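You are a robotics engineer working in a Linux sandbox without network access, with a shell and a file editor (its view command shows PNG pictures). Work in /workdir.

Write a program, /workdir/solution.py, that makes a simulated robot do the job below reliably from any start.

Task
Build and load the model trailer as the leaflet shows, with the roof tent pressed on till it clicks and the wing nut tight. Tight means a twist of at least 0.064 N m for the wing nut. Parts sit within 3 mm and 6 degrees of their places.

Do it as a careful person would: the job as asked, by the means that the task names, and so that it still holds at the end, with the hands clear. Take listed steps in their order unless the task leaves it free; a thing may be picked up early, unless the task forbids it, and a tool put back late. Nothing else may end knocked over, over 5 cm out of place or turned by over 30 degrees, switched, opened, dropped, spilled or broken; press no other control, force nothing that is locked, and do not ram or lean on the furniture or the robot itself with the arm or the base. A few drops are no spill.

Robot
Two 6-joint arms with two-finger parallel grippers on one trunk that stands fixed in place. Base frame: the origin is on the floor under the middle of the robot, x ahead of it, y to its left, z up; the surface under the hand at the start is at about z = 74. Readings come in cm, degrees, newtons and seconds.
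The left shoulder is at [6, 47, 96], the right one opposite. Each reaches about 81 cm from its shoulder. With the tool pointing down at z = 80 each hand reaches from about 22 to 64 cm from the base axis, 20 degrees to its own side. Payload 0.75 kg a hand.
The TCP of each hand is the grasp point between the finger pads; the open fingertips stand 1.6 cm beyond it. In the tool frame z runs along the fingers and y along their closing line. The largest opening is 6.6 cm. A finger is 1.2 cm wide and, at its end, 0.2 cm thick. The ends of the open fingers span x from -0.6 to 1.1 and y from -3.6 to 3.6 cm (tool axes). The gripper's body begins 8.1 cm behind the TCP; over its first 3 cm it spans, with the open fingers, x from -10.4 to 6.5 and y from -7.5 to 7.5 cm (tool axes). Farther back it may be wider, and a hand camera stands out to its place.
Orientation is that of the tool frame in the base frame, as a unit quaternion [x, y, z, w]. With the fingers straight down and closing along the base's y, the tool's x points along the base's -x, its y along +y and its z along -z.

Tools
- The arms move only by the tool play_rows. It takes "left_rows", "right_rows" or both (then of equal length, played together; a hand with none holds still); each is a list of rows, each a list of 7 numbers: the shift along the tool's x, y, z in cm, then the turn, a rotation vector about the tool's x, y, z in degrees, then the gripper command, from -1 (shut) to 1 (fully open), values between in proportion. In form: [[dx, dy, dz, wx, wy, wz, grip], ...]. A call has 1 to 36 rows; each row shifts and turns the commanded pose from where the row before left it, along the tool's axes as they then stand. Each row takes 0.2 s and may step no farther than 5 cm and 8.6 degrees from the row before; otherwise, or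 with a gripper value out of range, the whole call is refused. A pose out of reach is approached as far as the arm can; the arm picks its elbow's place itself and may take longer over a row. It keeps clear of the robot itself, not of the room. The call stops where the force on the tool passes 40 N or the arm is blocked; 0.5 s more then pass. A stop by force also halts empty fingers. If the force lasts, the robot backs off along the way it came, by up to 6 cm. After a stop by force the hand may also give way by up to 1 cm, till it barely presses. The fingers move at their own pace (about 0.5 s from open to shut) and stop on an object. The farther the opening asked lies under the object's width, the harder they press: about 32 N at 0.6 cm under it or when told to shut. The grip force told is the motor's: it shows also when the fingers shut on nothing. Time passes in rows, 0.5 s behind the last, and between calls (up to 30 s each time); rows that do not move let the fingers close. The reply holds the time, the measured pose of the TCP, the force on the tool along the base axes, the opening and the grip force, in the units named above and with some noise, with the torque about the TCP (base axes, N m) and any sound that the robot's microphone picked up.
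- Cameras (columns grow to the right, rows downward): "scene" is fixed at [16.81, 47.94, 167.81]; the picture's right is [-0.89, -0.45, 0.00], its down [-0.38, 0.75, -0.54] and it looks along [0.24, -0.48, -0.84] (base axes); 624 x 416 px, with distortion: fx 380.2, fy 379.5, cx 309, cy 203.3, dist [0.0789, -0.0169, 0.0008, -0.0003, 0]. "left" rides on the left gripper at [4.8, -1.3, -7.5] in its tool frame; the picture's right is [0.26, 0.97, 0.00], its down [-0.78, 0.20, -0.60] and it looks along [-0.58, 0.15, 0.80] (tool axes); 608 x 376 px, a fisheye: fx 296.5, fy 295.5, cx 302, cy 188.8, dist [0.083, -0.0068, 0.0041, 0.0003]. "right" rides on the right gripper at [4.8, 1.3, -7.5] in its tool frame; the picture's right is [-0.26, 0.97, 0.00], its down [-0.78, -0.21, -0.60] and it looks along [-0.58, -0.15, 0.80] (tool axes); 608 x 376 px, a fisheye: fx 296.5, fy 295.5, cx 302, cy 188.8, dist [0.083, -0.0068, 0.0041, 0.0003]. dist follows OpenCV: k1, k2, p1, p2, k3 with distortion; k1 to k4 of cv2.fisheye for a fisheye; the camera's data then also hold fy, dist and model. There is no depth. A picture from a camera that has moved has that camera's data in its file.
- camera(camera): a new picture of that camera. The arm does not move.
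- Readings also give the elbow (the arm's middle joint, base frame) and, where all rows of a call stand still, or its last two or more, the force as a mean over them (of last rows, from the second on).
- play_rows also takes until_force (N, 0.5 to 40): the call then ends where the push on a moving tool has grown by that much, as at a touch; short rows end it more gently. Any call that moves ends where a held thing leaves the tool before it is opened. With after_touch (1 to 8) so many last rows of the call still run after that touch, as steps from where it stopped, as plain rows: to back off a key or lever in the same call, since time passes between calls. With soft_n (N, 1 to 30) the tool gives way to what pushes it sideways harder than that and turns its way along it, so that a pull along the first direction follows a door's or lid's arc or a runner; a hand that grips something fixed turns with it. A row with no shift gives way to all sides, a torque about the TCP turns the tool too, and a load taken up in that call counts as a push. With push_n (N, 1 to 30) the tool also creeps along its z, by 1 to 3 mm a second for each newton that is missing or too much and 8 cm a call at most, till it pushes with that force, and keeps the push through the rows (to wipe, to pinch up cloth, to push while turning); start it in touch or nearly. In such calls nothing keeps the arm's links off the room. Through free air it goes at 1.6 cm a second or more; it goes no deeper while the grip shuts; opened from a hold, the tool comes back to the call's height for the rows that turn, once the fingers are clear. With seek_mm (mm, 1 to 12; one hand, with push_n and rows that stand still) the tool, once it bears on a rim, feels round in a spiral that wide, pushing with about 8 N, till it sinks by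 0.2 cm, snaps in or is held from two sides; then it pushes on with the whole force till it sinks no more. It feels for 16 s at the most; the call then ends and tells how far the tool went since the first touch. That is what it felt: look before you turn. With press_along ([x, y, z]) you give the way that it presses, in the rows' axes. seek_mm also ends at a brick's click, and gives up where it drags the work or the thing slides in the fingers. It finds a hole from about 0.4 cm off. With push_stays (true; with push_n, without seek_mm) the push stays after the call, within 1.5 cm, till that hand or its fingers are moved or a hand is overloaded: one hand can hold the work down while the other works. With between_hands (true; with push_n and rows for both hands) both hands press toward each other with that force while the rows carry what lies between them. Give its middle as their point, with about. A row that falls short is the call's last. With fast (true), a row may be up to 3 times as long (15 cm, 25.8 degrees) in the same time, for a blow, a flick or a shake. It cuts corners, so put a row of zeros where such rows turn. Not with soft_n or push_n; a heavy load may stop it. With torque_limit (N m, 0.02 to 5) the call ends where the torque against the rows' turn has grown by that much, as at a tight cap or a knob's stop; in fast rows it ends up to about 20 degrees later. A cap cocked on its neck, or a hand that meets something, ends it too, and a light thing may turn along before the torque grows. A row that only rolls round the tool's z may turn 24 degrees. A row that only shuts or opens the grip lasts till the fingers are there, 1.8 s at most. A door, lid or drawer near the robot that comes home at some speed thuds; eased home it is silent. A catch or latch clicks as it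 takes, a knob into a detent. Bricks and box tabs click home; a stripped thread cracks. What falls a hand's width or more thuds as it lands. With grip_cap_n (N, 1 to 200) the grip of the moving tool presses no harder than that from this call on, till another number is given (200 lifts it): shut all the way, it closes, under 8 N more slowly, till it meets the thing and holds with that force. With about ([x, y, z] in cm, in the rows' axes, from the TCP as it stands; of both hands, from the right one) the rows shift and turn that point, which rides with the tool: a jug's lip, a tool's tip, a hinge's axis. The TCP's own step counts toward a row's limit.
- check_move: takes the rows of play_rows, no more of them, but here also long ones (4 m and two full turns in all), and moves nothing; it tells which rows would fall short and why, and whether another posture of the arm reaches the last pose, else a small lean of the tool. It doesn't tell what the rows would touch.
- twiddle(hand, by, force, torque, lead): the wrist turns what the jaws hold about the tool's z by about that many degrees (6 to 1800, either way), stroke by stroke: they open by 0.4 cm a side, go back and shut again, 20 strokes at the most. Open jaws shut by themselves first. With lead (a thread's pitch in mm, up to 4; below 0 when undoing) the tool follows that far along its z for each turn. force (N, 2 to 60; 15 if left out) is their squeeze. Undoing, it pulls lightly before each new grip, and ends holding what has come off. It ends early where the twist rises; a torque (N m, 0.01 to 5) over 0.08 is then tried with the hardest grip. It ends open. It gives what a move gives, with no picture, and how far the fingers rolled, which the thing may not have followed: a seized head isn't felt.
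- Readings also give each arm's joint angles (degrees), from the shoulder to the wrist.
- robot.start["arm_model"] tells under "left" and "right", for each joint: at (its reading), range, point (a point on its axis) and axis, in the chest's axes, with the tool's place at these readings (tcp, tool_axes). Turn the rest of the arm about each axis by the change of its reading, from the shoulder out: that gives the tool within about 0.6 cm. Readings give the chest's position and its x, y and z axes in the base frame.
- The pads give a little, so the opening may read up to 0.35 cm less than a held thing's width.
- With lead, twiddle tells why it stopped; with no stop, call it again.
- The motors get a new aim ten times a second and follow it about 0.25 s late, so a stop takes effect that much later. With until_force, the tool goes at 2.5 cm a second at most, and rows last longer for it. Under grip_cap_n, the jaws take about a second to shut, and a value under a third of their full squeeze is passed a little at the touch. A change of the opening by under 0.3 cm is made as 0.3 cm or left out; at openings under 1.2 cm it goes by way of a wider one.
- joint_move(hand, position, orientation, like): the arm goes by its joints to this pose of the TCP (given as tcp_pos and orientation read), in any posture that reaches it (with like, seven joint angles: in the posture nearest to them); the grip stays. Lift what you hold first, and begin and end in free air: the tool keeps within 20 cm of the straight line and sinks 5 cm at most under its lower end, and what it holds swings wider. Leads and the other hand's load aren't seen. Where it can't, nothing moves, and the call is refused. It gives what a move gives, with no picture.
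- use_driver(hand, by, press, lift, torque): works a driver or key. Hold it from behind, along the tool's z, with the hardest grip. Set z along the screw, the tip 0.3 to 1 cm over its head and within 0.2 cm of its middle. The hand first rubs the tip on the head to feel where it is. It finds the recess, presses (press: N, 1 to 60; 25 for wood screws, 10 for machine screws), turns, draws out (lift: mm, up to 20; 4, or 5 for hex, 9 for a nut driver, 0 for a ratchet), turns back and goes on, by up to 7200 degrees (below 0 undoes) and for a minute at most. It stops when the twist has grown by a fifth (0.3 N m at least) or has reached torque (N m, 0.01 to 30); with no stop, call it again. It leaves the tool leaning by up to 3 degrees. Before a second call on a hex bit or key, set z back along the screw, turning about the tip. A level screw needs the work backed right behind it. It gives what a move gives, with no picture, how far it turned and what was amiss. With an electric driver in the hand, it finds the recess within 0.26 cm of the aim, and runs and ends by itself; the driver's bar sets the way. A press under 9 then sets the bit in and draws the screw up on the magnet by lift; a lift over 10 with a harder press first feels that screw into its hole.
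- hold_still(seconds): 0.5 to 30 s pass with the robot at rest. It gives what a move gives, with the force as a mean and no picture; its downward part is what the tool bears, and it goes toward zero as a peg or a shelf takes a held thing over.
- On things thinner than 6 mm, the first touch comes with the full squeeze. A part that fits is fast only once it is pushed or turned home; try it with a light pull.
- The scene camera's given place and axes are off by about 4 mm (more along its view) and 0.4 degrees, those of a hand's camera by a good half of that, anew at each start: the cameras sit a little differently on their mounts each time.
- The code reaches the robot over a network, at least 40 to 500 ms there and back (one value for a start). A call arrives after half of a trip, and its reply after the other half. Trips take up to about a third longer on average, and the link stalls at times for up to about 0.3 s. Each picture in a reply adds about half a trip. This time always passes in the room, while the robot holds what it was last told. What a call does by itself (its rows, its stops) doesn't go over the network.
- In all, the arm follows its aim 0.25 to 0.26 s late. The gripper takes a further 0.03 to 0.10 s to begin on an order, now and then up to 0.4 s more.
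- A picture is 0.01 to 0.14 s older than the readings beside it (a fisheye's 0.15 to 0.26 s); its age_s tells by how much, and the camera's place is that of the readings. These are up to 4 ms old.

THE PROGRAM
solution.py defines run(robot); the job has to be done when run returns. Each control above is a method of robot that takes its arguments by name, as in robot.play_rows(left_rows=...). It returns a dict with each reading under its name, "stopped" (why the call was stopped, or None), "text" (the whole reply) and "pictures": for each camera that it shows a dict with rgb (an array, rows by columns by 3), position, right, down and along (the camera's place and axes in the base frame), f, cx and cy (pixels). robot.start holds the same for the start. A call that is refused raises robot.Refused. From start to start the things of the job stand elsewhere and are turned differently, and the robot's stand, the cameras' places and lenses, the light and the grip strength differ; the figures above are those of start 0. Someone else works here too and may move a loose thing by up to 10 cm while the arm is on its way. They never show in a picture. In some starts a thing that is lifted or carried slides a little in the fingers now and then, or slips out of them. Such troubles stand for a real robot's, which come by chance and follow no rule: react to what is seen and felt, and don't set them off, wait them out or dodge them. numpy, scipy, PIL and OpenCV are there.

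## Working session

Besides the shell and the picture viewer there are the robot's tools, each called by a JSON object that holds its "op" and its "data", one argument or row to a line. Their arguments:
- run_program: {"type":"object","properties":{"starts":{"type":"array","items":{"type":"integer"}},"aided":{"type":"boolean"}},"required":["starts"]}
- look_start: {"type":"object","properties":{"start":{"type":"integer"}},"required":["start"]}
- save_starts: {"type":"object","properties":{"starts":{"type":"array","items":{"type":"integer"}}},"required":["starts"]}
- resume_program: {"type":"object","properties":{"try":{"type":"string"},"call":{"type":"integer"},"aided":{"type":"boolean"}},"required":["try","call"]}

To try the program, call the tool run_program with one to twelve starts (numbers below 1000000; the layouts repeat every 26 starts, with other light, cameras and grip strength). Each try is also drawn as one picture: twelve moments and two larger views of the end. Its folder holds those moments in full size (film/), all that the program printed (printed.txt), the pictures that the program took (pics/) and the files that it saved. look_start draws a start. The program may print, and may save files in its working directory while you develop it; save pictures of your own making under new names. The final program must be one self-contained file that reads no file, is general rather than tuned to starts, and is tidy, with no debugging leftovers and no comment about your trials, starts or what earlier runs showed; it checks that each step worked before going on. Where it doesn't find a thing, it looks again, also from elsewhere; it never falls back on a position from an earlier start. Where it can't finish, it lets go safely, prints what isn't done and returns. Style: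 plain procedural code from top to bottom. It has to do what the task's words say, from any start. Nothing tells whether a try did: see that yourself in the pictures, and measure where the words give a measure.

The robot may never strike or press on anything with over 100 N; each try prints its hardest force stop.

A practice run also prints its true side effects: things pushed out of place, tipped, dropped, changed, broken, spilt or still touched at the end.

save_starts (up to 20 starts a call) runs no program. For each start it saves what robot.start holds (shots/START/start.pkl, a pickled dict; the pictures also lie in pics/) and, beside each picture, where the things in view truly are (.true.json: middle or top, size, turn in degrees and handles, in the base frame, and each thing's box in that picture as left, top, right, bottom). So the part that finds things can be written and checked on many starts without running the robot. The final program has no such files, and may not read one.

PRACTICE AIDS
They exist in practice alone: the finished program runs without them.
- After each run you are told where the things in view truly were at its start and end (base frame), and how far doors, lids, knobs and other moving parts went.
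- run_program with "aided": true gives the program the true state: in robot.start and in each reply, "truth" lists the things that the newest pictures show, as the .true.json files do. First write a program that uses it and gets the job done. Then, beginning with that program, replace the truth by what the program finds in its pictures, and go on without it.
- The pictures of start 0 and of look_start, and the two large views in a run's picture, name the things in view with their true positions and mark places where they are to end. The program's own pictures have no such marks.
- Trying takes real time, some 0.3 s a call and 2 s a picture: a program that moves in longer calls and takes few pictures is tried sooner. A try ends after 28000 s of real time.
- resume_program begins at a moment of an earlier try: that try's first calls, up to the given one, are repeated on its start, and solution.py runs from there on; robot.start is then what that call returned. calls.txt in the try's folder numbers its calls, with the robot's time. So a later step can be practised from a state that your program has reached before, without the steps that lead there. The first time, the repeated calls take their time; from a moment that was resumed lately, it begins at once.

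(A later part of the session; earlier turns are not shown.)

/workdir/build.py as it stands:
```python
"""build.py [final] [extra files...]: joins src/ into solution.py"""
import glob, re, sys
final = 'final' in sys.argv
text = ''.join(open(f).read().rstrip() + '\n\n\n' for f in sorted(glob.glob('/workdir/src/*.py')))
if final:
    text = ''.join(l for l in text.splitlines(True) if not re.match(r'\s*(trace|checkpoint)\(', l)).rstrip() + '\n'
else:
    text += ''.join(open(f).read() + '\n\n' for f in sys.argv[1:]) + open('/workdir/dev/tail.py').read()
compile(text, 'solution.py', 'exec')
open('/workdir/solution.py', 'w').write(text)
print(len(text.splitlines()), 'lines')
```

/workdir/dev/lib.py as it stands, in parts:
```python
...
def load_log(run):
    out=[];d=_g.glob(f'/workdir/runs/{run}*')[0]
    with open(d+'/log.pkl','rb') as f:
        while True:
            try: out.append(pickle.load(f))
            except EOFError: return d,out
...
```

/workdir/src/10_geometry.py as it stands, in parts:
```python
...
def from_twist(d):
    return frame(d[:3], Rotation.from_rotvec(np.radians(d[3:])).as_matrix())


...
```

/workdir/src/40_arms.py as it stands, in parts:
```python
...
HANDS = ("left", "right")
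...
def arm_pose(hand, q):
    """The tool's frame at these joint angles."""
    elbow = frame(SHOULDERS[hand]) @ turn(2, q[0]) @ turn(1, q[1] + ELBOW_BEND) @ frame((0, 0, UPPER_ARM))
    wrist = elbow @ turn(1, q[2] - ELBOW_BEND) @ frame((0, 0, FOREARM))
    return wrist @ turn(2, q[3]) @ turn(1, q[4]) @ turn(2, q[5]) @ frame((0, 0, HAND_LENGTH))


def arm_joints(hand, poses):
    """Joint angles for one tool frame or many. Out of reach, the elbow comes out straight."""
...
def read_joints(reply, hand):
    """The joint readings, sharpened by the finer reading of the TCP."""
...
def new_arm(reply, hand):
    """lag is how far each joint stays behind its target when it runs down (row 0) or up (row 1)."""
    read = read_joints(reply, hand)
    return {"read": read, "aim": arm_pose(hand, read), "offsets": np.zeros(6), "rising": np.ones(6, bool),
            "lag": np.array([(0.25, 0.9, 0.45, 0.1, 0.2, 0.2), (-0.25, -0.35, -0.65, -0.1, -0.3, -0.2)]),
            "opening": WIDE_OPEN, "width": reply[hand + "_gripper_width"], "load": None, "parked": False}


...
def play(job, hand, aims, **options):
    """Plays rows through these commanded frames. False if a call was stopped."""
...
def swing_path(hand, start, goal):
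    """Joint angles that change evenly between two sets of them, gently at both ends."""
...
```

```bash
cd /workdir/dev; cat > t6.py <<'E'
from lib import *
import sys
d,L=load_log(sys.argv[1]);lo,hi=int(sys.argv[2]),int(sys.argv[3])
aim={h:arm_pose(h,read_joints(L[0][2],h)) for h in HANDS};prev={h:read_joints(L[0][2],h) for h in HANDS}
for i,(n,k,r) in enumerate(L[1:],1):
    if n!='play_rows': continue
    for h in HANDS:
        q=read_joints(r,h)
        if h+'_rows' in k:
            c0=arm_joints(h,aim[h]);cs=[]
            for row in k[h+'_rows']: aim[h]=aim[h]@from_twist(np.array(row[:6]));cs.append(arm_joints(h,aim[h]))
            c=cs[-1]
            if lo<=i<hi: print(i,h[0],'dcmd',c-c0,'moved',q-prev[h],'lag',q-c,'q',q.round(0))
        prev[h]=q
        if r['stopped']: aim[h]=arm_pose(h,q)
E
python3 t6.py 008 0 56
```

```text
1 l dcmd [ 40.85 -31.57  40.93   0.19 -10.86  40.61] moved [ 40.81 -31.33  41.15  -0.29 -11.02  40.9 ] lag [-0.04  0.24  0.22 -0.48 -0.16  0.29] q [-11. -17. 120.  -0.  77. -10.]
2 r dcmd [ -2.36  14.82 -17.89  -3.67  -7.52  -1.59] moved [ -2.17  14.44 -17.4   -3.73  -7.42  -1.6 ] lag [ 0.19 -0.38  0.49 -0.06  0.1  -0.01] q [50. 34. 57. -4. 79. 51.]
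4 r dcmd [ -26.72   -6.55   22.64   31.14  -16.7  -126.02] moved [ -26.93   -4.87   22.09   31.8   -16.82 -126.2 ] lag [-0.01  1.3  -0.06  0.6  -0.02 -0.19] q [ 24.  29.  79.  28.  62. -76.]
6 r dcmd [ 23.91  -5.29   5.97 -48.08  -8.93 -26.69] moved [ 23.72  -5.61   5.85 -48.5   -8.95 -26.6 ] lag [-0.2   0.98 -0.17  0.18 -0.04 -0.1 ] q [  47.   23.   85.  -20.   54. -102.]
8 r dcmd [-30.72 -16.41  14.38  21.46  18.28  89.3 ] moved [-30.67 -16.73  14.63  21.81  18.26  88.7 ] lag [-0.15  0.66  0.08  0.53 -0.06 -0.7 ] q [ 17.   7. 100.   1.  72. -13.]
10 r dcmd [ -7.29 -15.84  27.36   0.08 -11.68  92.88] moved [ -7.32 -16.16  27.29   0.39 -11.67  92.4 ] lag [-0.18  0.34  0.01  0.85 -0.05 -1.17] q [  9.  -9. 127.   2.  60.  79.]
12 r dcmd [ 41.22  30.63 -33.17 -30.36 -12.72  48.74] moved [ 41.22  29.84 -32.9  -30.79 -12.37  49.7 ] lag [-0.18 -0.45  0.28  0.42  0.3  -0.22] q [ 51.  20.  94. -29.  48. 129.]
14 r dcmd [ -39.62  -37.78   24.98   30.07   28.39 -117.79] moved [ -39.86  -37.07   24.93   30.62   27.54 -118.  ] lag [-0.42  0.25  0.23  0.97 -0.55 -0.43] q [ 11. -17. 119.   2.  75.  11.]
15 l dcmd [-37.3   56.14 -68.91  -4.63  -6.24  13.44] moved [-37.3   55.94 -69.2   -4.1   -5.64  13.  ] lag [ 0.12 -0.33  0.22 -0.08  0.29 -0.16] q [-48.  38.  51.  -5.  71.   3.]
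17 l dcmd [ -6.86  -8.21  31.13  30.38 -35.11  62.59] moved [ -6.88  -6.58  30.6   30.81 -35.29  62.2 ] lag [ 0.11  1.29 -0.3   0.35  0.11 -0.55] q [-55.  32.  82.  26.  36.  65.]
19 l dcmd [  11.2    -0.75   -4.26  -35.33    6.7  -137.49] moved [  10.92   -0.75   -3.67  -35.6     6.63 -136.8 ] lag [-0.17  1.3   0.29  0.08  0.04  0.14] q [-44.  31.  78.  -9.  43. -72.]
21 l dcmd [ 12.49   8.   -18.37  12.12  39.71  76.07] moved [ 12.57   6.32 -18.02  11.5   39.28  75.8 ] lag [-0.09 -0.38  0.65 -0.55 -0.4  -0.13] q [-31.  37.  60.   2.  82.   4.]
23 l dcmd [  6.96  11.05 -16.98   4.93  -3.61 -44.11] moved [  7.06  11.04 -16.89   4.79  -3.31 -43.8 ] lag [ 0.02 -0.4   0.74 -0.68 -0.1   0.17] q [-24.  48.  43.   7.  79. -40.]
25 l dcmd [  3.69 -33.    50.92  -4.64  -9.28 -55.82] moved [  3.65 -31.64  49.82  -4.58  -9.06 -55.2 ] lag [-0.02  0.95 -0.36 -0.63  0.12  0.79] q [-20.  17.  93.   2.  70. -95.]
27 l dcmd [ -7.42 -17.88  27.13  -5.01  -8.66 -55.22] moved [ -7.21 -18.3   27.21  -4.9   -8.89 -55.3 ] lag [ 0.19  0.53 -0.28 -0.52 -0.11  0.71] q [ -28.   -2.  120.   -3.   61. -150.]
29 l dcmd [-19.73  13.62 -17.46   5.74   4.21 218.53] moved [-19.86  12.64 -16.69   6.17   4.08 217.8 ] lag [ 0.05 -0.45  0.49 -0.1  -0.24 -0.02] q [-48.  11. 103.   4.  65.  67.]
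31 l dcmd [ 35.79 -28.2   15.92  -0.03  12.26 -75.46] moved [ 35.77 -27.54  15.38  -0.56  12.11 -75.  ] lag [ 0.03  0.21 -0.05 -0.63 -0.38  0.44] q [-12. -16. 119.   3.  77.  -8.]
32 r dcmd [ 24.74  60.61 -61.15   0.45   1.48  25.3 ] moved [ 25.1   60.48 -61.3   -0.2    1.6   25.5 ] lag [-0.22 -0.31  0.39  0.38 -0.3  -0.23] q [36. 43. 58.  1. 77. 36.]
33 r dcmd [ 0.03 -0.71 -0.11 -0.55 -0.85  0.02] moved [-0.02  0.06 -0.55 -0.31 -0.09  0.  ] lag [-0.27  0.45 -0.05  0.63  0.46 -0.25] q [36. 43. 58.  1. 77. 36.]
34 r dcmd [ 0.05 -0.2   0.16  0.34 -0.16  0.02] moved [ 0.06  0.02 -0.13  0.02 -0.54  0.2 ] lag [-0.25  0.67 -0.34  0.31  0.08 -0.06] q [36. 43. 58.  1. 76. 36.]
35 r dcmd [-0.01 -0.22  0.57  0.32  0.77  0.18] moved [ 0.14 -0.02  0.31  0.28  0.82  0.2 ] lag [-0.09  0.87 -0.6   0.27  0.14 -0.04] q [36. 43. 58.  1. 77. 37.]
37 r dcmd [ 0.02  2.66  3.02  0.56 -4.66 -0.81] moved [ 0.24  1.49  2.97  0.32 -4.22 -0.5 ] lag [ 0.13 -0.3  -0.65  0.03  0.58  0.27] q [36. 45. 61.  2. 73. 36.]
38 r dcmd [-0.55 -0.01  0.05  0.24 -0.5  -0.31] moved [-0.56  0.13  0.23  0.38 -0.59 -0.6 ] lag [ 0.13 -0.16 -0.47  0.16  0.49 -0.02] q [35. 45. 61.  2. 72. 36.]
39 r dcmd [ 0.   -1.17 -0.6  -0.35  0.44  0.33] moved [-0.02 -0.05  0.07 -0.2  -0.01  0.4 ] lag [0.11 0.96 0.2  0.31 0.04 0.05] q [35. 45. 61.  2. 72. 36.]
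40 r dcmd [ 0.02 -0.09 -0.25  0.22  0.1  -0.04] moved [-0.02  0.01 -0.39  0.03  0.21 -0.1 ] lag [ 0.07  1.06  0.07  0.12  0.15 -0.01] q [35. 45. 61.  2. 73. 36.]
42 r dcmd [-0.06  1.38 -0.37  0.06  0.14 -0.06] moved [ 0.    0.07 -0.4   0.2   0.31 -0.1 ] lag [ 0.13 -0.25  0.04  0.26  0.32 -0.05] q [35. 45. 60.  2. 73. 36.]
43 r dcmd [ 0.02  0.23 -0.23 -0.19 -0.21  0.03] moved [-0.01  0.1  -0.12 -0.1  -0.32  0.  ] lag [ 0.1  -0.37  0.15  0.35  0.22 -0.08] q [35. 45. 60.  2. 73. 36.]
44 r dcmd [ 0.29 -1.5   0.87 -0.03 -0.01  0.19] moved [-0.03 -0.    0.54  0.09 -0.37  0.  ] lag [-0.22  1.13 -0.18  0.47 -0.14 -0.27] q [35. 45. 61.  2. 72. 36.]
45 r dcmd [ 0.04 -0.2  -0.36 -0.12  0.34  0.1 ] moved [ 0.11 -0.05 -0.02 -0.3   0.36  0.2 ] lag [-0.15  1.28  0.16  0.3  -0.13 -0.17] q [35. 45. 61.  2. 73. 36.]
46 r dcmd [-0.32  1.71  0.55  0.21 -0.78 -0.22] moved [ 0.01  0.05  0.1   0.2  -0.52 -0.2 ] lag [ 0.18 -0.38 -0.29  0.28  0.13 -0.15] q [36. 45. 61.  2. 72. 36.]
47 r dcmd [-0.08  0.22  0.31 -0.03 -0.33  0.12] moved [-0.03  0.04  0.5  -0.01 -0.28  0.1 ] lag [ 0.22 -0.55 -0.1   0.31  0.18 -0.16] q [35. 45. 61.  2. 72. 36.]
48 r dcmd [-0.05  0.39  0.   -0.01 -0.46 -0.01] moved [-0.06  0.52  0.12  0.01 -0.29  0.  ] lag [ 0.21 -0.43  0.02  0.33  0.35 -0.15] q [35. 46. 61.  2. 71. 36.]
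49 r dcmd [ 0.02  0.09  0.08 -0.02 -0.57 -0.01] moved [-0.01  0.16 -0.02 -0.1  -0.5   0.  ] lag [ 0.18 -0.35 -0.08  0.26  0.42 -0.14] q [35. 46. 61.  2. 71. 36.]
50 r dcmd [ 0.35  0.53  0.56  0.05 -1.13 -0.02] moved [ 0.11  0.69  0.01  0.   -0.93  0.2 ] lag [-0.07 -0.19 -0.63  0.21  0.61  0.08] q [36. 47. 61.  2. 70. 36.]
51 r dcmd [0. 0. 0. 0. 0. 0.] moved [-0.22  0.03  0.   -0.01  0.03 -0.2 ] lag [-0.29 -0.16 -0.63  0.2   0.65 -0.12] q [35. 47. 61.  2. 70. 36.]
52 r dcmd [ 6.23 -6.91 10.56  0.11 -4.99  6.25] moved [ 4.62 -5.84 11.02 -0.19 -5.51  7.1 ] lag [-1.9   0.91 -0.16 -0.11  0.13  0.73] q [40. 41. 73.  2. 65. 43.]
53 r dcmd [0. 0. 0. 0. 0. 0.] moved [ 1.15 -0.04  0.01 -0.02  0.02 -0.8 ] lag [-0.75  0.88 -0.15 -0.13  0.15 -0.07] q [41. 41. 73.  2. 65. 42.]
54 r dcmd [-0.68 -5.72 -6.72 -0.35 12.    0.12] moved [ 0.06 -5.5  -6.15  0.02 11.95  0.2 ] lag [-0.    1.1   0.41  0.24  0.1   0.01] q [41. 35. 66.  2. 77. 42.]
```

```bash
cd /workdir; cat > dev/x_steps.py <<'E'
def run(robot):
    hand = "right"
    job = {"robot": robot, "reply": robot.start, "arms": {h: new_arm(robot.start, h) for h in HANDS}}
    arm = job["arms"][hand]
    q = np.array([36, 33, 58, 1, 87, 36.0])
    play(job, hand, [arm_pose(hand, j) for j in swing_path(hand, arm["read"], q)])
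    for k in range(3):
        play(job, hand, [arm_pose(hand, q)] * 3)
    for j, size, n in ((4, 0.3, 4), (2, 0.4, 5), (1, 0.4, 6), (0, 0.12, 5), (3, 0.3, 3), (5, 0.3, 3)):
        for sign in [1] * n + [-1] * n + [0]:
            q[j] += sign * size
            play(job, hand, [arm_pose(hand, q)] * 3)
E
python3 build.py dev/x_steps.py
```

```text
1113 lines
```

{"op": "run_program", "data": {
  "starts": [0,1,2,3]
}}

```text
start 0: the program ran to its end; ended at 80 s after 62 calls; force stops 0; side effects: none; picture: runs/009_start0/film.png
truly, at the start (base frame, cm): model water tank middle [66.6, 27.2, 75.9], turned -46.0 degrees; model cool box middle [57.0, 22.7, 76.6], turned -90.0 degrees; model tool chest middle [57.0, 15.4, 76.4], turned -90.0 degrees; model gas bottle middle [34.8, 15.7, 77.1], turned -174.0 degrees; model fuel can middle [49.0, 30.7, 77.1], turned -90.0 degrees; model mudguard middle [48.5, 36.8, 75.1], turned -179.0 degrees; long side panel middle [33.5, 4.2, 77.0], turned -90.0 degrees; short end panel middle [38.0, -34.3, 77.0], turned -90.0 degrees; rack hoop middle [47.8, -32.3, 79.8], turned -90.0 degrees; model fuel can middle [49.0, 23.9, 77.1], turned -90.0 degrees; model mudguard middle [31.0, 33.2, 75.6], turned -7.0 degrees; long side panel middle [33.5, -16.8, 77.0], turned -90.0 degrees; short end panel middle [33.0, -34.3, 77.0], turned -90.0 degrees; rack hoop middle [43.0, -32.3, 79.8], turned -90.0 degrees; roof rack middle [56.5, -35.8, 77.6], turned -90.0 degrees; trailer spare wheel middle [40.5, 17.7, 76.1], turned -90.0 degrees
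truly, at the end (base frame, cm): model water tank middle [66.6, 27.2, 75.9], turned -46.0 degrees; model cool box middle [57.0, 22.7, 76.6], turned -90.0 degrees; model tool chest middle [57.0, 15.4, 76.4], turned -90.0 degrees; model gas bottle middle [34.8, 15.7, 77.1], turned -174.0 degrees; model fuel can middle [49.0, 30.7, 77.1], turned -90.0 degrees; model mudguard middle [48.5, 36.8, 75.1], turned -179.0 degrees; long side panel middle [33.5, 4.2, 77.0], turned -90.0 degrees; short end panel middle [38.0, -34.3, 77.0], turned -90.0 degrees; rack hoop middle [47.8, -32.3, 79.8], turned -90.0 degrees; model fuel can middle [49.0, 23.9, 77.1], turned -90.0 degrees; model mudguard middle [31.0, 33.2, 75.6], turned -7.0 degrees; long side panel middle [33.5, -16.8, 77.0], turned -90.0 degrees; short end panel middle [33.0, -34.3, 77.0], turned -90.0 degrees; rack hoop middle [43.0, -32.3, 79.8], turned -90.0 degrees; roof rack middle [56.5, -35.8, 77.6], turned -90.0 degrees; trailer spare wheel middle [40.5, 17.7, 76.1], turned -90.0 degrees
began 05:11:47
ended 05:12:30 calls 62 real 43 in robot 42 cpu 1

start 1: the program ran to its end; ended at 88 s after 62 calls; force stops 0; side effects: none; picture: runs/009_start1/film.png
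truly, at the start (base frame, cm): model water tank middle [64.6, 27.6, 76.5], turned 38.0 degrees; model cool box middle [57.0, 27.7, 76.6], turned -90.0 degrees; model tool chest middle [57.0, 20.4, 76.4], turned -90.0 degrees; model gas bottle middle [49.0, 23.2, 77.1], turned -90.0 degrees; model fuel can middle [43.6, 42.0, 76.2], turned -22.0 degrees; model mudguard middle [41.5, 32.7, 76.0], turned -90.0 degrees; long side panel middle [33.5, 9.2, 77.0], turned -90.0 degrees; short end panel middle [38.0, -29.3, 77.0], turned -90.0 degrees; rack hoop middle [47.8, -27.3, 79.8], turned -90.0 degrees; model fuel can middle [26.1, 26.3, 74.8], turned -123.0 degrees; model mudguard middle [32.4, 40.0, 75.6], turned -52.0 degrees; long side panel middle [33.5, -11.8, 77.0], turned -90.0 degrees; short end panel middle [33.0, -29.3, 77.0], turned -90.0 degrees; rack hoop middle [43.0, -27.3, 79.8], turned -90.0 degrees; roof rack middle [56.5, -30.8, 77.6], turned -90.0 degrees; trailer spare wheel middle [40.5, 22.7, 76.1], turned -90.0 degrees
truly, at the end (base frame, cm): model water tank middle [64.6, 27.6, 76.5], turned 38.0 degrees; model cool box middle [57.0, 27.7, 76.6], turned -90.0 degrees; model tool chest middle [57.0, 20.4, 76.4], turned -90.0 degrees; model gas bottle middle [49.0, 23.2, 77.1], turned -90.0 degrees; model fuel can middle [43.6, 42.0, 76.2], turned -22.0 degrees; model mudguard middle [41.5, 32.7, 76.0], turned -90.0 degrees; long side panel middle [33.5, 9.2, 77.0], turned -90.0 degrees; short end panel middle [38.0, -29.3, 77.0], turned -90.0 degrees; rack hoop middle [47.8, -27.3, 79.8], turned -90.0 degrees; model fuel can middle [26.1, 26.3, 74.8], turned -123.0 degrees; model mudguard middle [32.4, 40.0, 75.6], turned -52.0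 degrees; long side panel middle [33.5, -11.8, 77.0], turned -90.0 degrees; short end panel middle [33.0, -29.3, 77.0], turned -90.0 degrees; rack hoop middle [43.0, -27.3, 79.8], turned -90.0 degrees; roof rack middle [56.5, -30.8, 77.6], turned -90.0 degrees; trailer spare wheel middle [40.5, 22.7, 76.1], turned -90.0 degrees
began 05:11:48
ended 05:12:34 calls 62 real 47 in robot 47 cpu 1

start 2: the program ran to its end; ended at 74 s after 62 calls; force stops 0; side effects: none; picture: runs/009_start2/film.png
truly, at the start (base frame, cm): model water tank middle [66.5, 32.2, 75.9], turned -159.0 degrees; model cool box middle [57.0, 27.7, 76.6], turned -90.0 degrees; model tool chest middle [57.0, 20.4, 76.4], turned -90.0 degrees; model gas bottle middle [30.0, 23.3, 77.1], turned 99.0 degrees; model fuel can middle [32.1, 41.8, 76.2], turned 117.0 degrees; model mudguard middle [41.5, 32.7, 76.0], turned -90.0 degrees; long side panel middle [33.5, 9.2, 77.0], turned -90.0 degrees; short end panel middle [38.0, -29.3, 77.0], turned -90.0 degrees; rack hoop middle [47.8, -27.3, 79.8], turned -90.0 degrees; model fuel can middle [49.0, 28.9, 77.1], turned -90.0 degrees; model mudguard middle [31.7, 33.0, 75.6], turned -2.0 degrees; long side panel middle [33.5, -11.8, 77.0], turned -90.0 degrees; short end panel middle [33.0, -29.3, 77.0], turned -90.0 degrees; rack hoop middle [43.0, -27.3, 79.8], turned -90.0 degrees; roof rack middle [56.5, -30.8, 77.6], turned -90.0 degrees; trailer spare wheel middle [40.5, 22.7, 76.1], turned -90.0 degrees
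truly, at the end (base frame, cm): model water tank middle [66.5, 32.2, 75.9], turned -159.0 degrees; model cool box middle [57.0, 27.7, 76.6], turned -90.0 degrees; model tool chest middle [57.0, 20.4, 76.4], turned -90.0 degrees; model gas bottle middle [30.0, 23.3, 77.1], turned 99.0 degrees; model fuel can middle [32.1, 41.8, 76.2], turned 117.0 degrees; model mudguard middle [41.5, 32.7, 76.0], turned -90.0 degrees; long side panel middle [33.5, 9.2, 77.0], turned -90.0 degrees; short end panel middle [38.0, -29.3, 77.0], turned -90.0 degrees; rack hoop middle [47.8, -27.3, 79.8], turned -90.0 degrees; model fuel can middle [49.0, 28.9, 77.1], turned -90.0 degrees; model mudguard middle [31.7, 33.0, 75.6], turned -2.0 degrees; long side panel middle [33.5, -11.8, 77.0], turned -90.0 degrees; short end panel middle [33.0, -29.3, 77.0], turned -90.0 degrees; rack hoop middle [43.0, -27.3, 79.8], turned -90.0 degrees; roof rack middle [56.5, -30.8, 77.6], turned -90.0 degrees; trailer spare wheel middle [40.5, 22.7, 76.1], turned -90.0 degrees
began 05:11:46
ended 05:12:26 calls 62 real 40 in robot 39 cpu 1

start 3: the program ran to its end; ended at 74 s after 62 calls; force stops 0; side effects: none; picture: runs/009_start3/film.png
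truly, at the start (base frame, cm): model water tank middle [65.6, 22.7, 76.4], turned 57.0 degrees; model cool box middle [57.0, 22.7, 76.6], turned -90.0 degrees; model tool chest middle [57.0, 15.4, 76.4], turned -90.0 degrees; model gas bottle middle [35.2, 15.9, 77.1], turned 175.0 degrees; model fuel can middle [46.7, 30.9, 77.1], turned 26.0 degrees; model mudguard middle [41.5, 27.7, 76.0], turned -90.0 degrees; long side panel middle [33.5, 4.2, 77.0], turned -90.0 degrees; short end panel middle [38.0, -34.3, 77.0], turned -90.0 degrees; rack hoop middle [47.8, -32.3, 79.8], turned -90.0 degrees; model fuel can middle [38.2, 36.9, 76.2], turned -167.0 degrees; model mudguard middle [34.7, 26.0, 76.0], turned -90.0 degrees; long side panel middle [33.5, -16.8, 77.0], turned -90.0 degrees; short end panel middle [33.0, -34.3, 77.0], turned -90.0 degrees; rack hoop middle [43.0, -32.3, 79.8], turned -90.0 degrees; roof rack middle [56.5, -35.8, 77.6], turned -90.0 degrees; trailer spare wheel middle [40.5, 17.7, 76.1], turned -90.0 degrees
truly, at the end (base frame, cm): model water tank middle [65.6, 22.7, 76.4], turned 57.0 degrees; model cool box middle [57.0, 22.7, 76.6], turned -90.0 degrees; model tool chest middle [57.0, 15.4, 76.4], turned -90.0 degrees; model gas bottle middle [35.2, 15.9, 77.1], turned 175.0 degrees; model fuel can middle [46.7, 30.9, 77.1], turned 26.0 degrees; model mudguard middle [41.5, 27.7, 76.0], turned -90.0 degrees; long side panel middle [33.5, 4.2, 77.0], turned -90.0 degrees; short end panel middle [38.0, -34.3, 77.0], turned -90.0 degrees; rack hoop middle [47.8, -32.3, 79.8], turned -90.0 degrees; model fuel can middle [38.2, 36.9, 76.2], turned -167.0 degrees; model mudguard middle [34.7, 26.0, 76.0], turned -90.0 degrees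; long side panel middle [33.5, -16.8, 77.0], turned -90.0 degrees; short end panel middle [33.0, -34.3, 77.0], turned -90.0 degrees; rack hoop middle [43.0, -32.3, 79.8], turned -90.0 degrees; roof rack middle [56.5, -35.8, 77.6], turned -90.0 degrees; trailer spare wheel middle [40.5, 17.7, 76.1], turned -90.0 degrees
began 05:11:48
ended 05:12:27 calls 62 real 39 in robot 39 cpu 1
```

```bash
cd /workdir; grep -h "began\|ended" runs/009*/printed.txt runs/01*/printed.txt; cd dev; python3 t6.py 009 0 100 | sed 's/ q \[.*//'
```

```text
began 05:11:47
ended 05:12:30 calls 62 real 43 in robot 42 cpu 1
began 05:11:48
ended 05:12:34 calls 62 real 47 in robot 47 cpu 1
began 05:11:46
ended 05:12:26 calls 62 real 40 in robot 39 cpu 1
began 05:11:48
ended 05:12:27 calls 62 real 39 in robot 39 cpu 1
1 r dcmd [-16.17  16.21 -16.17   1.11  -2.79 -15.9 ] moved [-16.39  15.62 -15.37   1.41  -2.59 -16.  ] lag [-0.22 -0.6   0.8   0.29  0.2  -0.1 ]
2 r dcmd [ 0.  0.  0. -0.  0.  0.] moved [ 0.    0.1  -0.08  0.    0.01  0.  ] lag [-0.21 -0.49  0.72  0.3   0.21 -0.1 ]
3 r dcmd [0. 0. 0. 0. 0. 0.] moved [ 0.    0.01 -0.03  0.   -0.04  0.  ] lag [-0.21 -0.48  0.68  0.3   0.17 -0.1 ]
4 r dcmd [0. 0. 0. 0. 0. 0.] moved [ 0.    0.05 -0.08  0.    0.04  0.  ] lag [-0.2  -0.43  0.6   0.3   0.22 -0.1 ]
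5 r dcmd [0.  0.  0.  0.  0.3 0. ] moved [ 0.    0.01  0.   -0.   -0.    0.  ] lag [-0.2  -0.42  0.6   0.3  -0.09 -0.1 ]
6 r dcmd [ 0.   0.   0.   0.   0.3 -0. ] moved [-0.    0.02 -0.01  0.1  -0.02  0.  ] lag [-0.21 -0.41  0.59  0.4  -0.4  -0.1 ]
7 r dcmd [ 0.   0.   0.   0.   0.3 -0. ] moved [ 0.03  0.17 -0.32 -0.09  0.7   0.  ] lag [-0.18 -0.24  0.28  0.31  0.   -0.1 ]
8 r dcmd [ 0.   0.   0.  -0.   0.3 -0. ] moved [ 0.    0.   -0.02  0.   -0.02  0.  ] lag [-0.18 -0.24  0.26  0.31 -0.32 -0.1 ]
9 r dcmd [ 0.   0.   0.   0.  -0.3  0. ] moved [ 0.    0.03 -0.04 -0.    0.04  0.  ] lag [-0.18 -0.21  0.22  0.31  0.02 -0.1 ]
10 r dcmd [ 0.   0.  -0.   0.  -0.3  0. ] moved [-0.03  0.04 -0.02 -0.01 -0.44  0.  ] lag [-0.21 -0.17  0.2   0.3  -0.12 -0.1 ]
11 r dcmd [ 0.   0.   0.   0.  -0.3 -0. ] moved [ 0.01  0.   -0.01  0.   -0.01  0.  ] lag [-0.2  -0.17  0.19  0.3   0.18 -0.1 ]
12 r dcmd [ 0.  -0.   0.  -0.  -0.3  0. ] moved [ 0.    0.   -0.09  0.   -0.19  0.  ] lag [-0.2  -0.16  0.1   0.3   0.28 -0.1 ]
13 r dcmd [0. 0. 0. 0. 0. 0.] moved [ 0.01  0.01 -0.    0.   -0.01  0.  ] lag [-0.19 -0.15  0.1   0.3   0.27 -0.1 ]
14 r dcmd [0.  0.  0.4 0.  0.  0. ] moved [ 0.01  0.01  0.89  0.1  -0.56  0.  ] lag [-0.18 -0.14  0.59  0.41 -0.29 -0.1 ]
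15 r dcmd [0.  0.  0.4 0.  0.  0. ] moved [ 0.03  0.01 -0.01 -0.13  0.08  0.  ] lag [-0.15 -0.12  0.18  0.28 -0.2  -0.1 ]
16 r dcmd [-0.   0.   0.4  0.  -0.  -0. ] moved [ 0.04  0.    0.01 -0.08  0.21  0.  ] lag [-0.11 -0.12 -0.2   0.2   0.01 -0.1 ]
17 r dcmd [ 0.   0.   0.4 -0.  -0.   0. ] moved [ 0.04  0.03  0.4   0.01 -0.11  0.  ] lag [-0.07 -0.09 -0.2   0.21 -0.11 -0.1 ]
18 r dcmd [0.  0.  0.4 0.  0.  0. ] moved [ 0.01 -0.01  0.43  0.01  0.03  0.  ] lag [-0.06 -0.1  -0.17  0.22 -0.07 -0.1 ]
19 r dcmd [ 0.   0.  -0.4 -0.   0.  -0. ] moved [-0.01  0.07 -0.37 -0.    0.46  0.  ] lag [-0.07 -0.03 -0.14  0.21  0.38 -0.1 ]
20 r dcmd [-0.  -0.  -0.4  0.  -0.  -0. ] moved [ 0.01  0.14 -0.58  0.   -0.01  0.  ] lag [-0.06  0.11 -0.32  0.22  0.38 -0.1 ]
21 r dcmd [ 0.   0.  -0.4 -0.   0.   0. ] moved [-0.01  0.04 -0.19 -0.01  0.09  0.  ] lag [-0.07  0.15 -0.11  0.21  0.47 -0.1 ]
22 r dcmd [ 0.   0.  -0.4 -0.   0.  -0. ] moved [ 0.01  0.03 -0.31  0.   -0.37  0.  ] lag [-0.06  0.18 -0.02  0.21  0.09 -0.1 ]
23 r dcmd [ 0.   0.  -0.4  0.   0.   0. ] moved [-0.01  0.03 -0.52 -0.    0.07  0.  ] lag [-0.07  0.21 -0.14  0.21  0.16 -0.1 ]
24 r dcmd [0. 0. 0. 0. 0. 0.] moved [ 0.    0.02 -0.07  0.    0.02  0.  ] lag [-0.07  0.22 -0.2   0.21  0.19 -0.1 ]
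25 r dcmd [ 0.   0.4  0.  -0.   0.  -0. ] moved [ 0.01 -0.02  0.02  0.   -0.27  0.  ] lag [-0.06 -0.2  -0.18  0.22 -0.08 -0.1 ]
26 r dcmd [ 0.   0.4  0.   0.  -0.   0. ] moved [-0.03  0.19  0.   -0.01  0.01  0.  ] lag [-0.09 -0.41 -0.18  0.2  -0.07 -0.1 ]
27 r dcmd [ 0.   0.4 -0.   0.   0.   0. ] moved [0.01 0.42 0.04 0.   0.04 0.  ] lag [-0.08 -0.4  -0.14  0.21 -0.04 -0.1 ]
28 r dcmd [ 0.   0.4  0.  -0.  -0.   0. ] moved [-0.01  0.71 -0.01 -0.    0.39  0.  ] lag [-0.08 -0.09 -0.14  0.21  0.35 -0.1 ]
29 r dcmd [ 0.   0.4 -0.   0.   0.   0. ] moved [ 0.    0.11  0.05 -0.   -0.46  0.  ] lag [-0.08 -0.38 -0.09  0.21 -0.1  -0.1 ]
30 r dcmd [0.  0.4 0.  0.  0.  0. ] moved [-0.01  0.74 -0.02 -0.    0.21  0.  ] lag [-0.1  -0.04 -0.11  0.2   0.11 -0.1 ]
31 r dcmd [ 0.  -0.4 -0.  -0.   0.  -0. ] moved [ 0.02  0.02 -0.02  0.01 -0.23  0.  ] lag [-0.07  0.39 -0.13  0.21 -0.12 -0.1 ]
32 r dcmd [ 0.  -0.4  0.  -0.   0.   0. ] moved [-0.    0.   -0.01 -0.    0.19  0.  ] lag [-0.08  0.79 -0.14  0.21  0.07 -0.1 ]
33 r dcmd [ 0.  -0.4  0.   0.   0.   0. ] moved [ 0.01 -0.02  0.03  0.   -0.01  0.  ] lag [-0.07  1.17 -0.1   0.21  0.06 -0.1 ]
34 r dcmd [ 0.  -0.4  0.  -0.  -0.   0. ] moved [-0.   -0.14  0.01 -0.    0.03  0.  ] lag [-0.07  1.43 -0.09  0.21  0.09 -0.1 ]
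35 r dcmd [ 0.  -0.4 -0.  -0.   0.   0. ] moved [ 0.03 -0.62  0.09  0.11 -0.2   0.  ] lag [-0.04  1.21 -0.    0.32 -0.11 -0.1 ]
36 r dcmd [ 0.  -0.4  0.   0.   0.   0. ] moved [-0.01 -0.22  0.01 -0.01  0.12  0.  ] lag [-0.05  1.39  0.01  0.32  0.01 -0.1 ]
37 r dcmd [0. 0. 0. 0. 0. 0.] moved [ 0.01 -0.03 -0.02  0.    0.    0.  ] lag [-0.05  1.36 -0.01  0.32  0.01 -0.1 ]
38 r dcmd [ 0.12 -0.    0.    0.   -0.    0.  ] moved [ 0.06 -0.01 -0.06 -0.02  0.19  0.1 ] lag [-0.11  1.35 -0.07  0.3   0.2   0.  ]
39 r dcmd [0.12 0.   0.   0.   0.   0.  ] moved [ 0.   -0.04 -0.03  0.   -0.01  0.  ] lag [-0.23  1.31 -0.1   0.3   0.19  0.  ]
40 r dcmd [ 0.12  0.   -0.   -0.    0.   -0.  ] moved [ 0.16 -0.01 -0.1  -0.02  0.    0.1 ] lag [-0.19  1.31 -0.2   0.29  0.19  0.1 ]
41 r dcmd [ 0.12  0.    0.    0.    0.   -0.  ] moved [ 0.19 -0.09  0.12 -0.   -0.29 -0.1 ] lag [-0.12  1.21 -0.08  0.28 -0.09  0.  ]
42 r dcmd [ 0.12  0.    0.   -0.    0.    0.  ] moved [ 0.05 -0.02 -0.01  0.02  0.    0.  ] lag [-0.2   1.2  -0.09  0.3  -0.09  0.  ]
43 r dcmd [-0.12  0.    0.    0.    0.    0.  ] moved [ 0.   -0.04  0.    0.    0.07  0.  ] lag [-0.07  1.16 -0.09  0.3  -0.02  0.  ]
44 r dcmd [-0.12  0.    0.   -0.    0.    0.  ] moved [-0.05 -0.01 -0.03 -0.02  0.08  0.  ] lag [-0.    1.15 -0.12  0.28  0.06  0.  ]
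45 r dcmd [-0.12 -0.    0.    0.   -0.    0.  ] moved [-0.2  -0.05 -0.05  0.    0.18 -0.2 ] lag [-0.08  1.1  -0.17  0.29  0.24 -0.2 ]
46 r dcmd [-0.12  0.    0.   -0.    0.   -0.  ] moved [-0.    0.   -0.08 -0.    0.02  0.  ] lag [ 0.04  1.1  -0.25  0.28  0.26 -0.2 ]
47 r dcmd [-0.12  0.   -0.   -0.    0.   -0.  ] moved [-0.18 -0.05  0.06  0.01  0.03  0.1 ] lag [-0.02  1.05 -0.19  0.29  0.28 -0.1 ]
48 r dcmd [0. 0. 0. 0. 0. 0.] moved [-0.01 -0.02  0.   -0.    0.01  0.  ] lag [-0.03  1.03 -0.19  0.29  0.3  -0.1 ]
49 r dcmd [ 0.  -0.   0.   0.3  0.   0. ] moved [-0.14 -0.02  0.01  0.42 -0.18 -0.1 ] lag [-0.17  1.01 -0.18  0.41  0.11 -0.2 ]
50 r dcmd [0.  0.  0.  0.3 0.  0. ] moved [-0.   -0.01 -0.    0.    0.    0.  ] lag [-0.17  1.   -0.18  0.11  0.12 -0.2 ]
51 r dcmd [ 0.   0.   0.   0.3 -0.  -0. ] moved [-0.01 -0.04 -0.03  0.4  -0.1   0.  ] lag [-0.18  0.96 -0.21  0.21  0.02 -0.2 ]
52 r dcmd [ 0.  -0.  -0.  -0.3  0.   0. ] moved [ 0.   -0.03  0.02 -0.   -0.02  0.  ] lag [-0.18  0.93 -0.19  0.51 -0.   -0.2 ]
53 r dcmd [ 0.   0.   0.  -0.3 -0.  -0. ] moved [-0.01  0.01 -0.02 -0.3  -0.02  0.  ] lag [-0.19  0.94 -0.21  0.5  -0.03 -0.2 ]
54 r dcmd [ 0.   0.   0.  -0.3  0.  -0. ] moved [ 0.02 -0.05  0.09 -0.39  0.01  0.  ] lag [-0.17  0.89 -0.12  0.41 -0.01 -0.2 ]
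55 r dcmd [0. 0. 0. 0. 0. 0.] moved [-0.   -0.02 -0.01  0.    0.    0.  ] lag [-0.17  0.87 -0.13  0.41 -0.01 -0.2 ]
56 r dcmd [0.  0.  0.  0.  0.  0.3] moved [ 0.01  0.04 -0.09  0.    0.29  0.3 ] lag [-0.16  0.91 -0.22  0.41  0.28 -0.2 ]
57 r dcmd [0.  0.  0.  0.  0.  0.3] moved [-0.01 -0.04  0.05 -0.   -0.08  0.3 ] lag [-0.17  0.87 -0.17  0.41  0.2  -0.2 ]
58 r dcmd [ 0.   0.   0.  -0.   0.   0.3] moved [ 0.01 -0.01 -0.01  0.   -0.    0.1 ] lag [-0.16  0.85 -0.18  0.41  0.19 -0.4 ]
59 r dcmd [ 0.   0.   0.   0.   0.  -0.3] moved [-0.   -0.02 -0.01  0.    0.    0.  ] lag [-0.16  0.83 -0.19  0.41  0.2  -0.1 ]
60 r dcmd [ 0.   0.   0.   0.   0.  -0.3] moved [-0.01 -0.04  0.01 -0.    0.04 -0.4 ] lag [-0.17  0.79 -0.17  0.41  0.23 -0.2 ]
61 r dcmd [ 0.   0.   0.  -0.   0.  -0.3] moved [ 0.   -0.01  0.01  0.   -0.09  0.  ] lag [-0.17  0.78 -0.17  0.41  0.14  0.1 ]
62 r dcmd [0. 0. 0. 0. 0. 0.] moved [-0.   -0.01 -0.    0.    0.    0.  ] lag [-0.17  0.77 -0.17  0.41  0.15  0.1 ]grep: runs/01*/printed.txt: No such file or directory
```

```bash
cd /workdir; ls; ls src dev runs; wc -l src/*.py dev/*.py; cat build.py
```

```text
build.py
dev
lay.py
pics
runs
shots
solution.py
src
start0
v
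dev:
__pycache__
ba5.pkl
ba5b.pkl
ba5c.pkl
calib1.py
cam.py
cams5.pkl
drv.py
kin.py
lib.py
meas.py
models_new.py
plan1.pkl
plan1.py
sfm1.pkl
sfm1.py
sfm2.pkl
sfm2.py
sheet.py
t1.py
t2.py
t3.py
t4.py
t5.py
t6.py
tail.py
tune.py
tune_a.py
tune_b.py
tune_c.py
tune_d.py
tune_e.py
tune_f.py
x_steps.py
x_survey.py
z.py

runs:
003_start1
004_start0
005_start0
006_start0
007_start0
008_start0
009_start0
009_start1
009_start2
009_start3

src:
10_geometry.py
20_shapes.py
25_models.py
30_vision.py
40_arms.py
45_space.py
50_sight.py
55_find.py
90_job.py
   121 src/10_geometry.py
    81 src/20_shapes.py
   168 src/25_models.py
   175 src/30_vision.py
   150 src/40_arms.py
   113 src/45_space.py
   135 src/50_sight.py
    78 src/55_find.py
    23 src/90_job.py
    30 dev/calib1.py
    28 dev/cam.py
    74 dev/drv.py
    42 dev/kin.py
    54 dev/lib.py
    46 dev/meas.py
   162 dev/models_new.py
    53 dev/plan1.py
    33 dev/sfm1.py
    38 dev/sfm2.py
    15 dev/sheet.py
    18 dev/t1.py
    10 dev/t2.py
     8 dev/t3.py
    10 dev/t4.py
    13 dev/t5.py
    15 dev/t6.py
    55 dev/tail.py
    68 dev/tune.py
    15 dev/tune_a.py
    13 dev/tune_b.py
    31 dev/tune_c.py
    16 dev/tune_d.py
    33 dev/tune_e.py
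    21 dev/tune_f.py
    12 dev/x_steps.py
    41 dev/x_survey.py
    12 dev/z.py
  2010 total
"""build.py [final] [extra files...]: joins src/ into solution.py"""
import glob, re, sys
final = 'final' in sys.argv
text = ''.join(open(f).read().rstrip() + '\n\n\n' for f in sorted(glob.glob('/workdir/src/*.py')))
if final:
    text = ''.join(l for l in text.splitlines(True) if not re.match(r'\s*(trace|checkpoint)\(', l)).rstrip() + '\n'
else:
    text += ''.join(open(f).read() + '\n\n' for f in sys.argv[1:]) + open('/workdir/dev/tail.py').read()
compile(text, 'solution.py', 'exec')
open('/workdir/solution.py', 'w').write(text)
print(len(text.splitlines()), 'lines')
```

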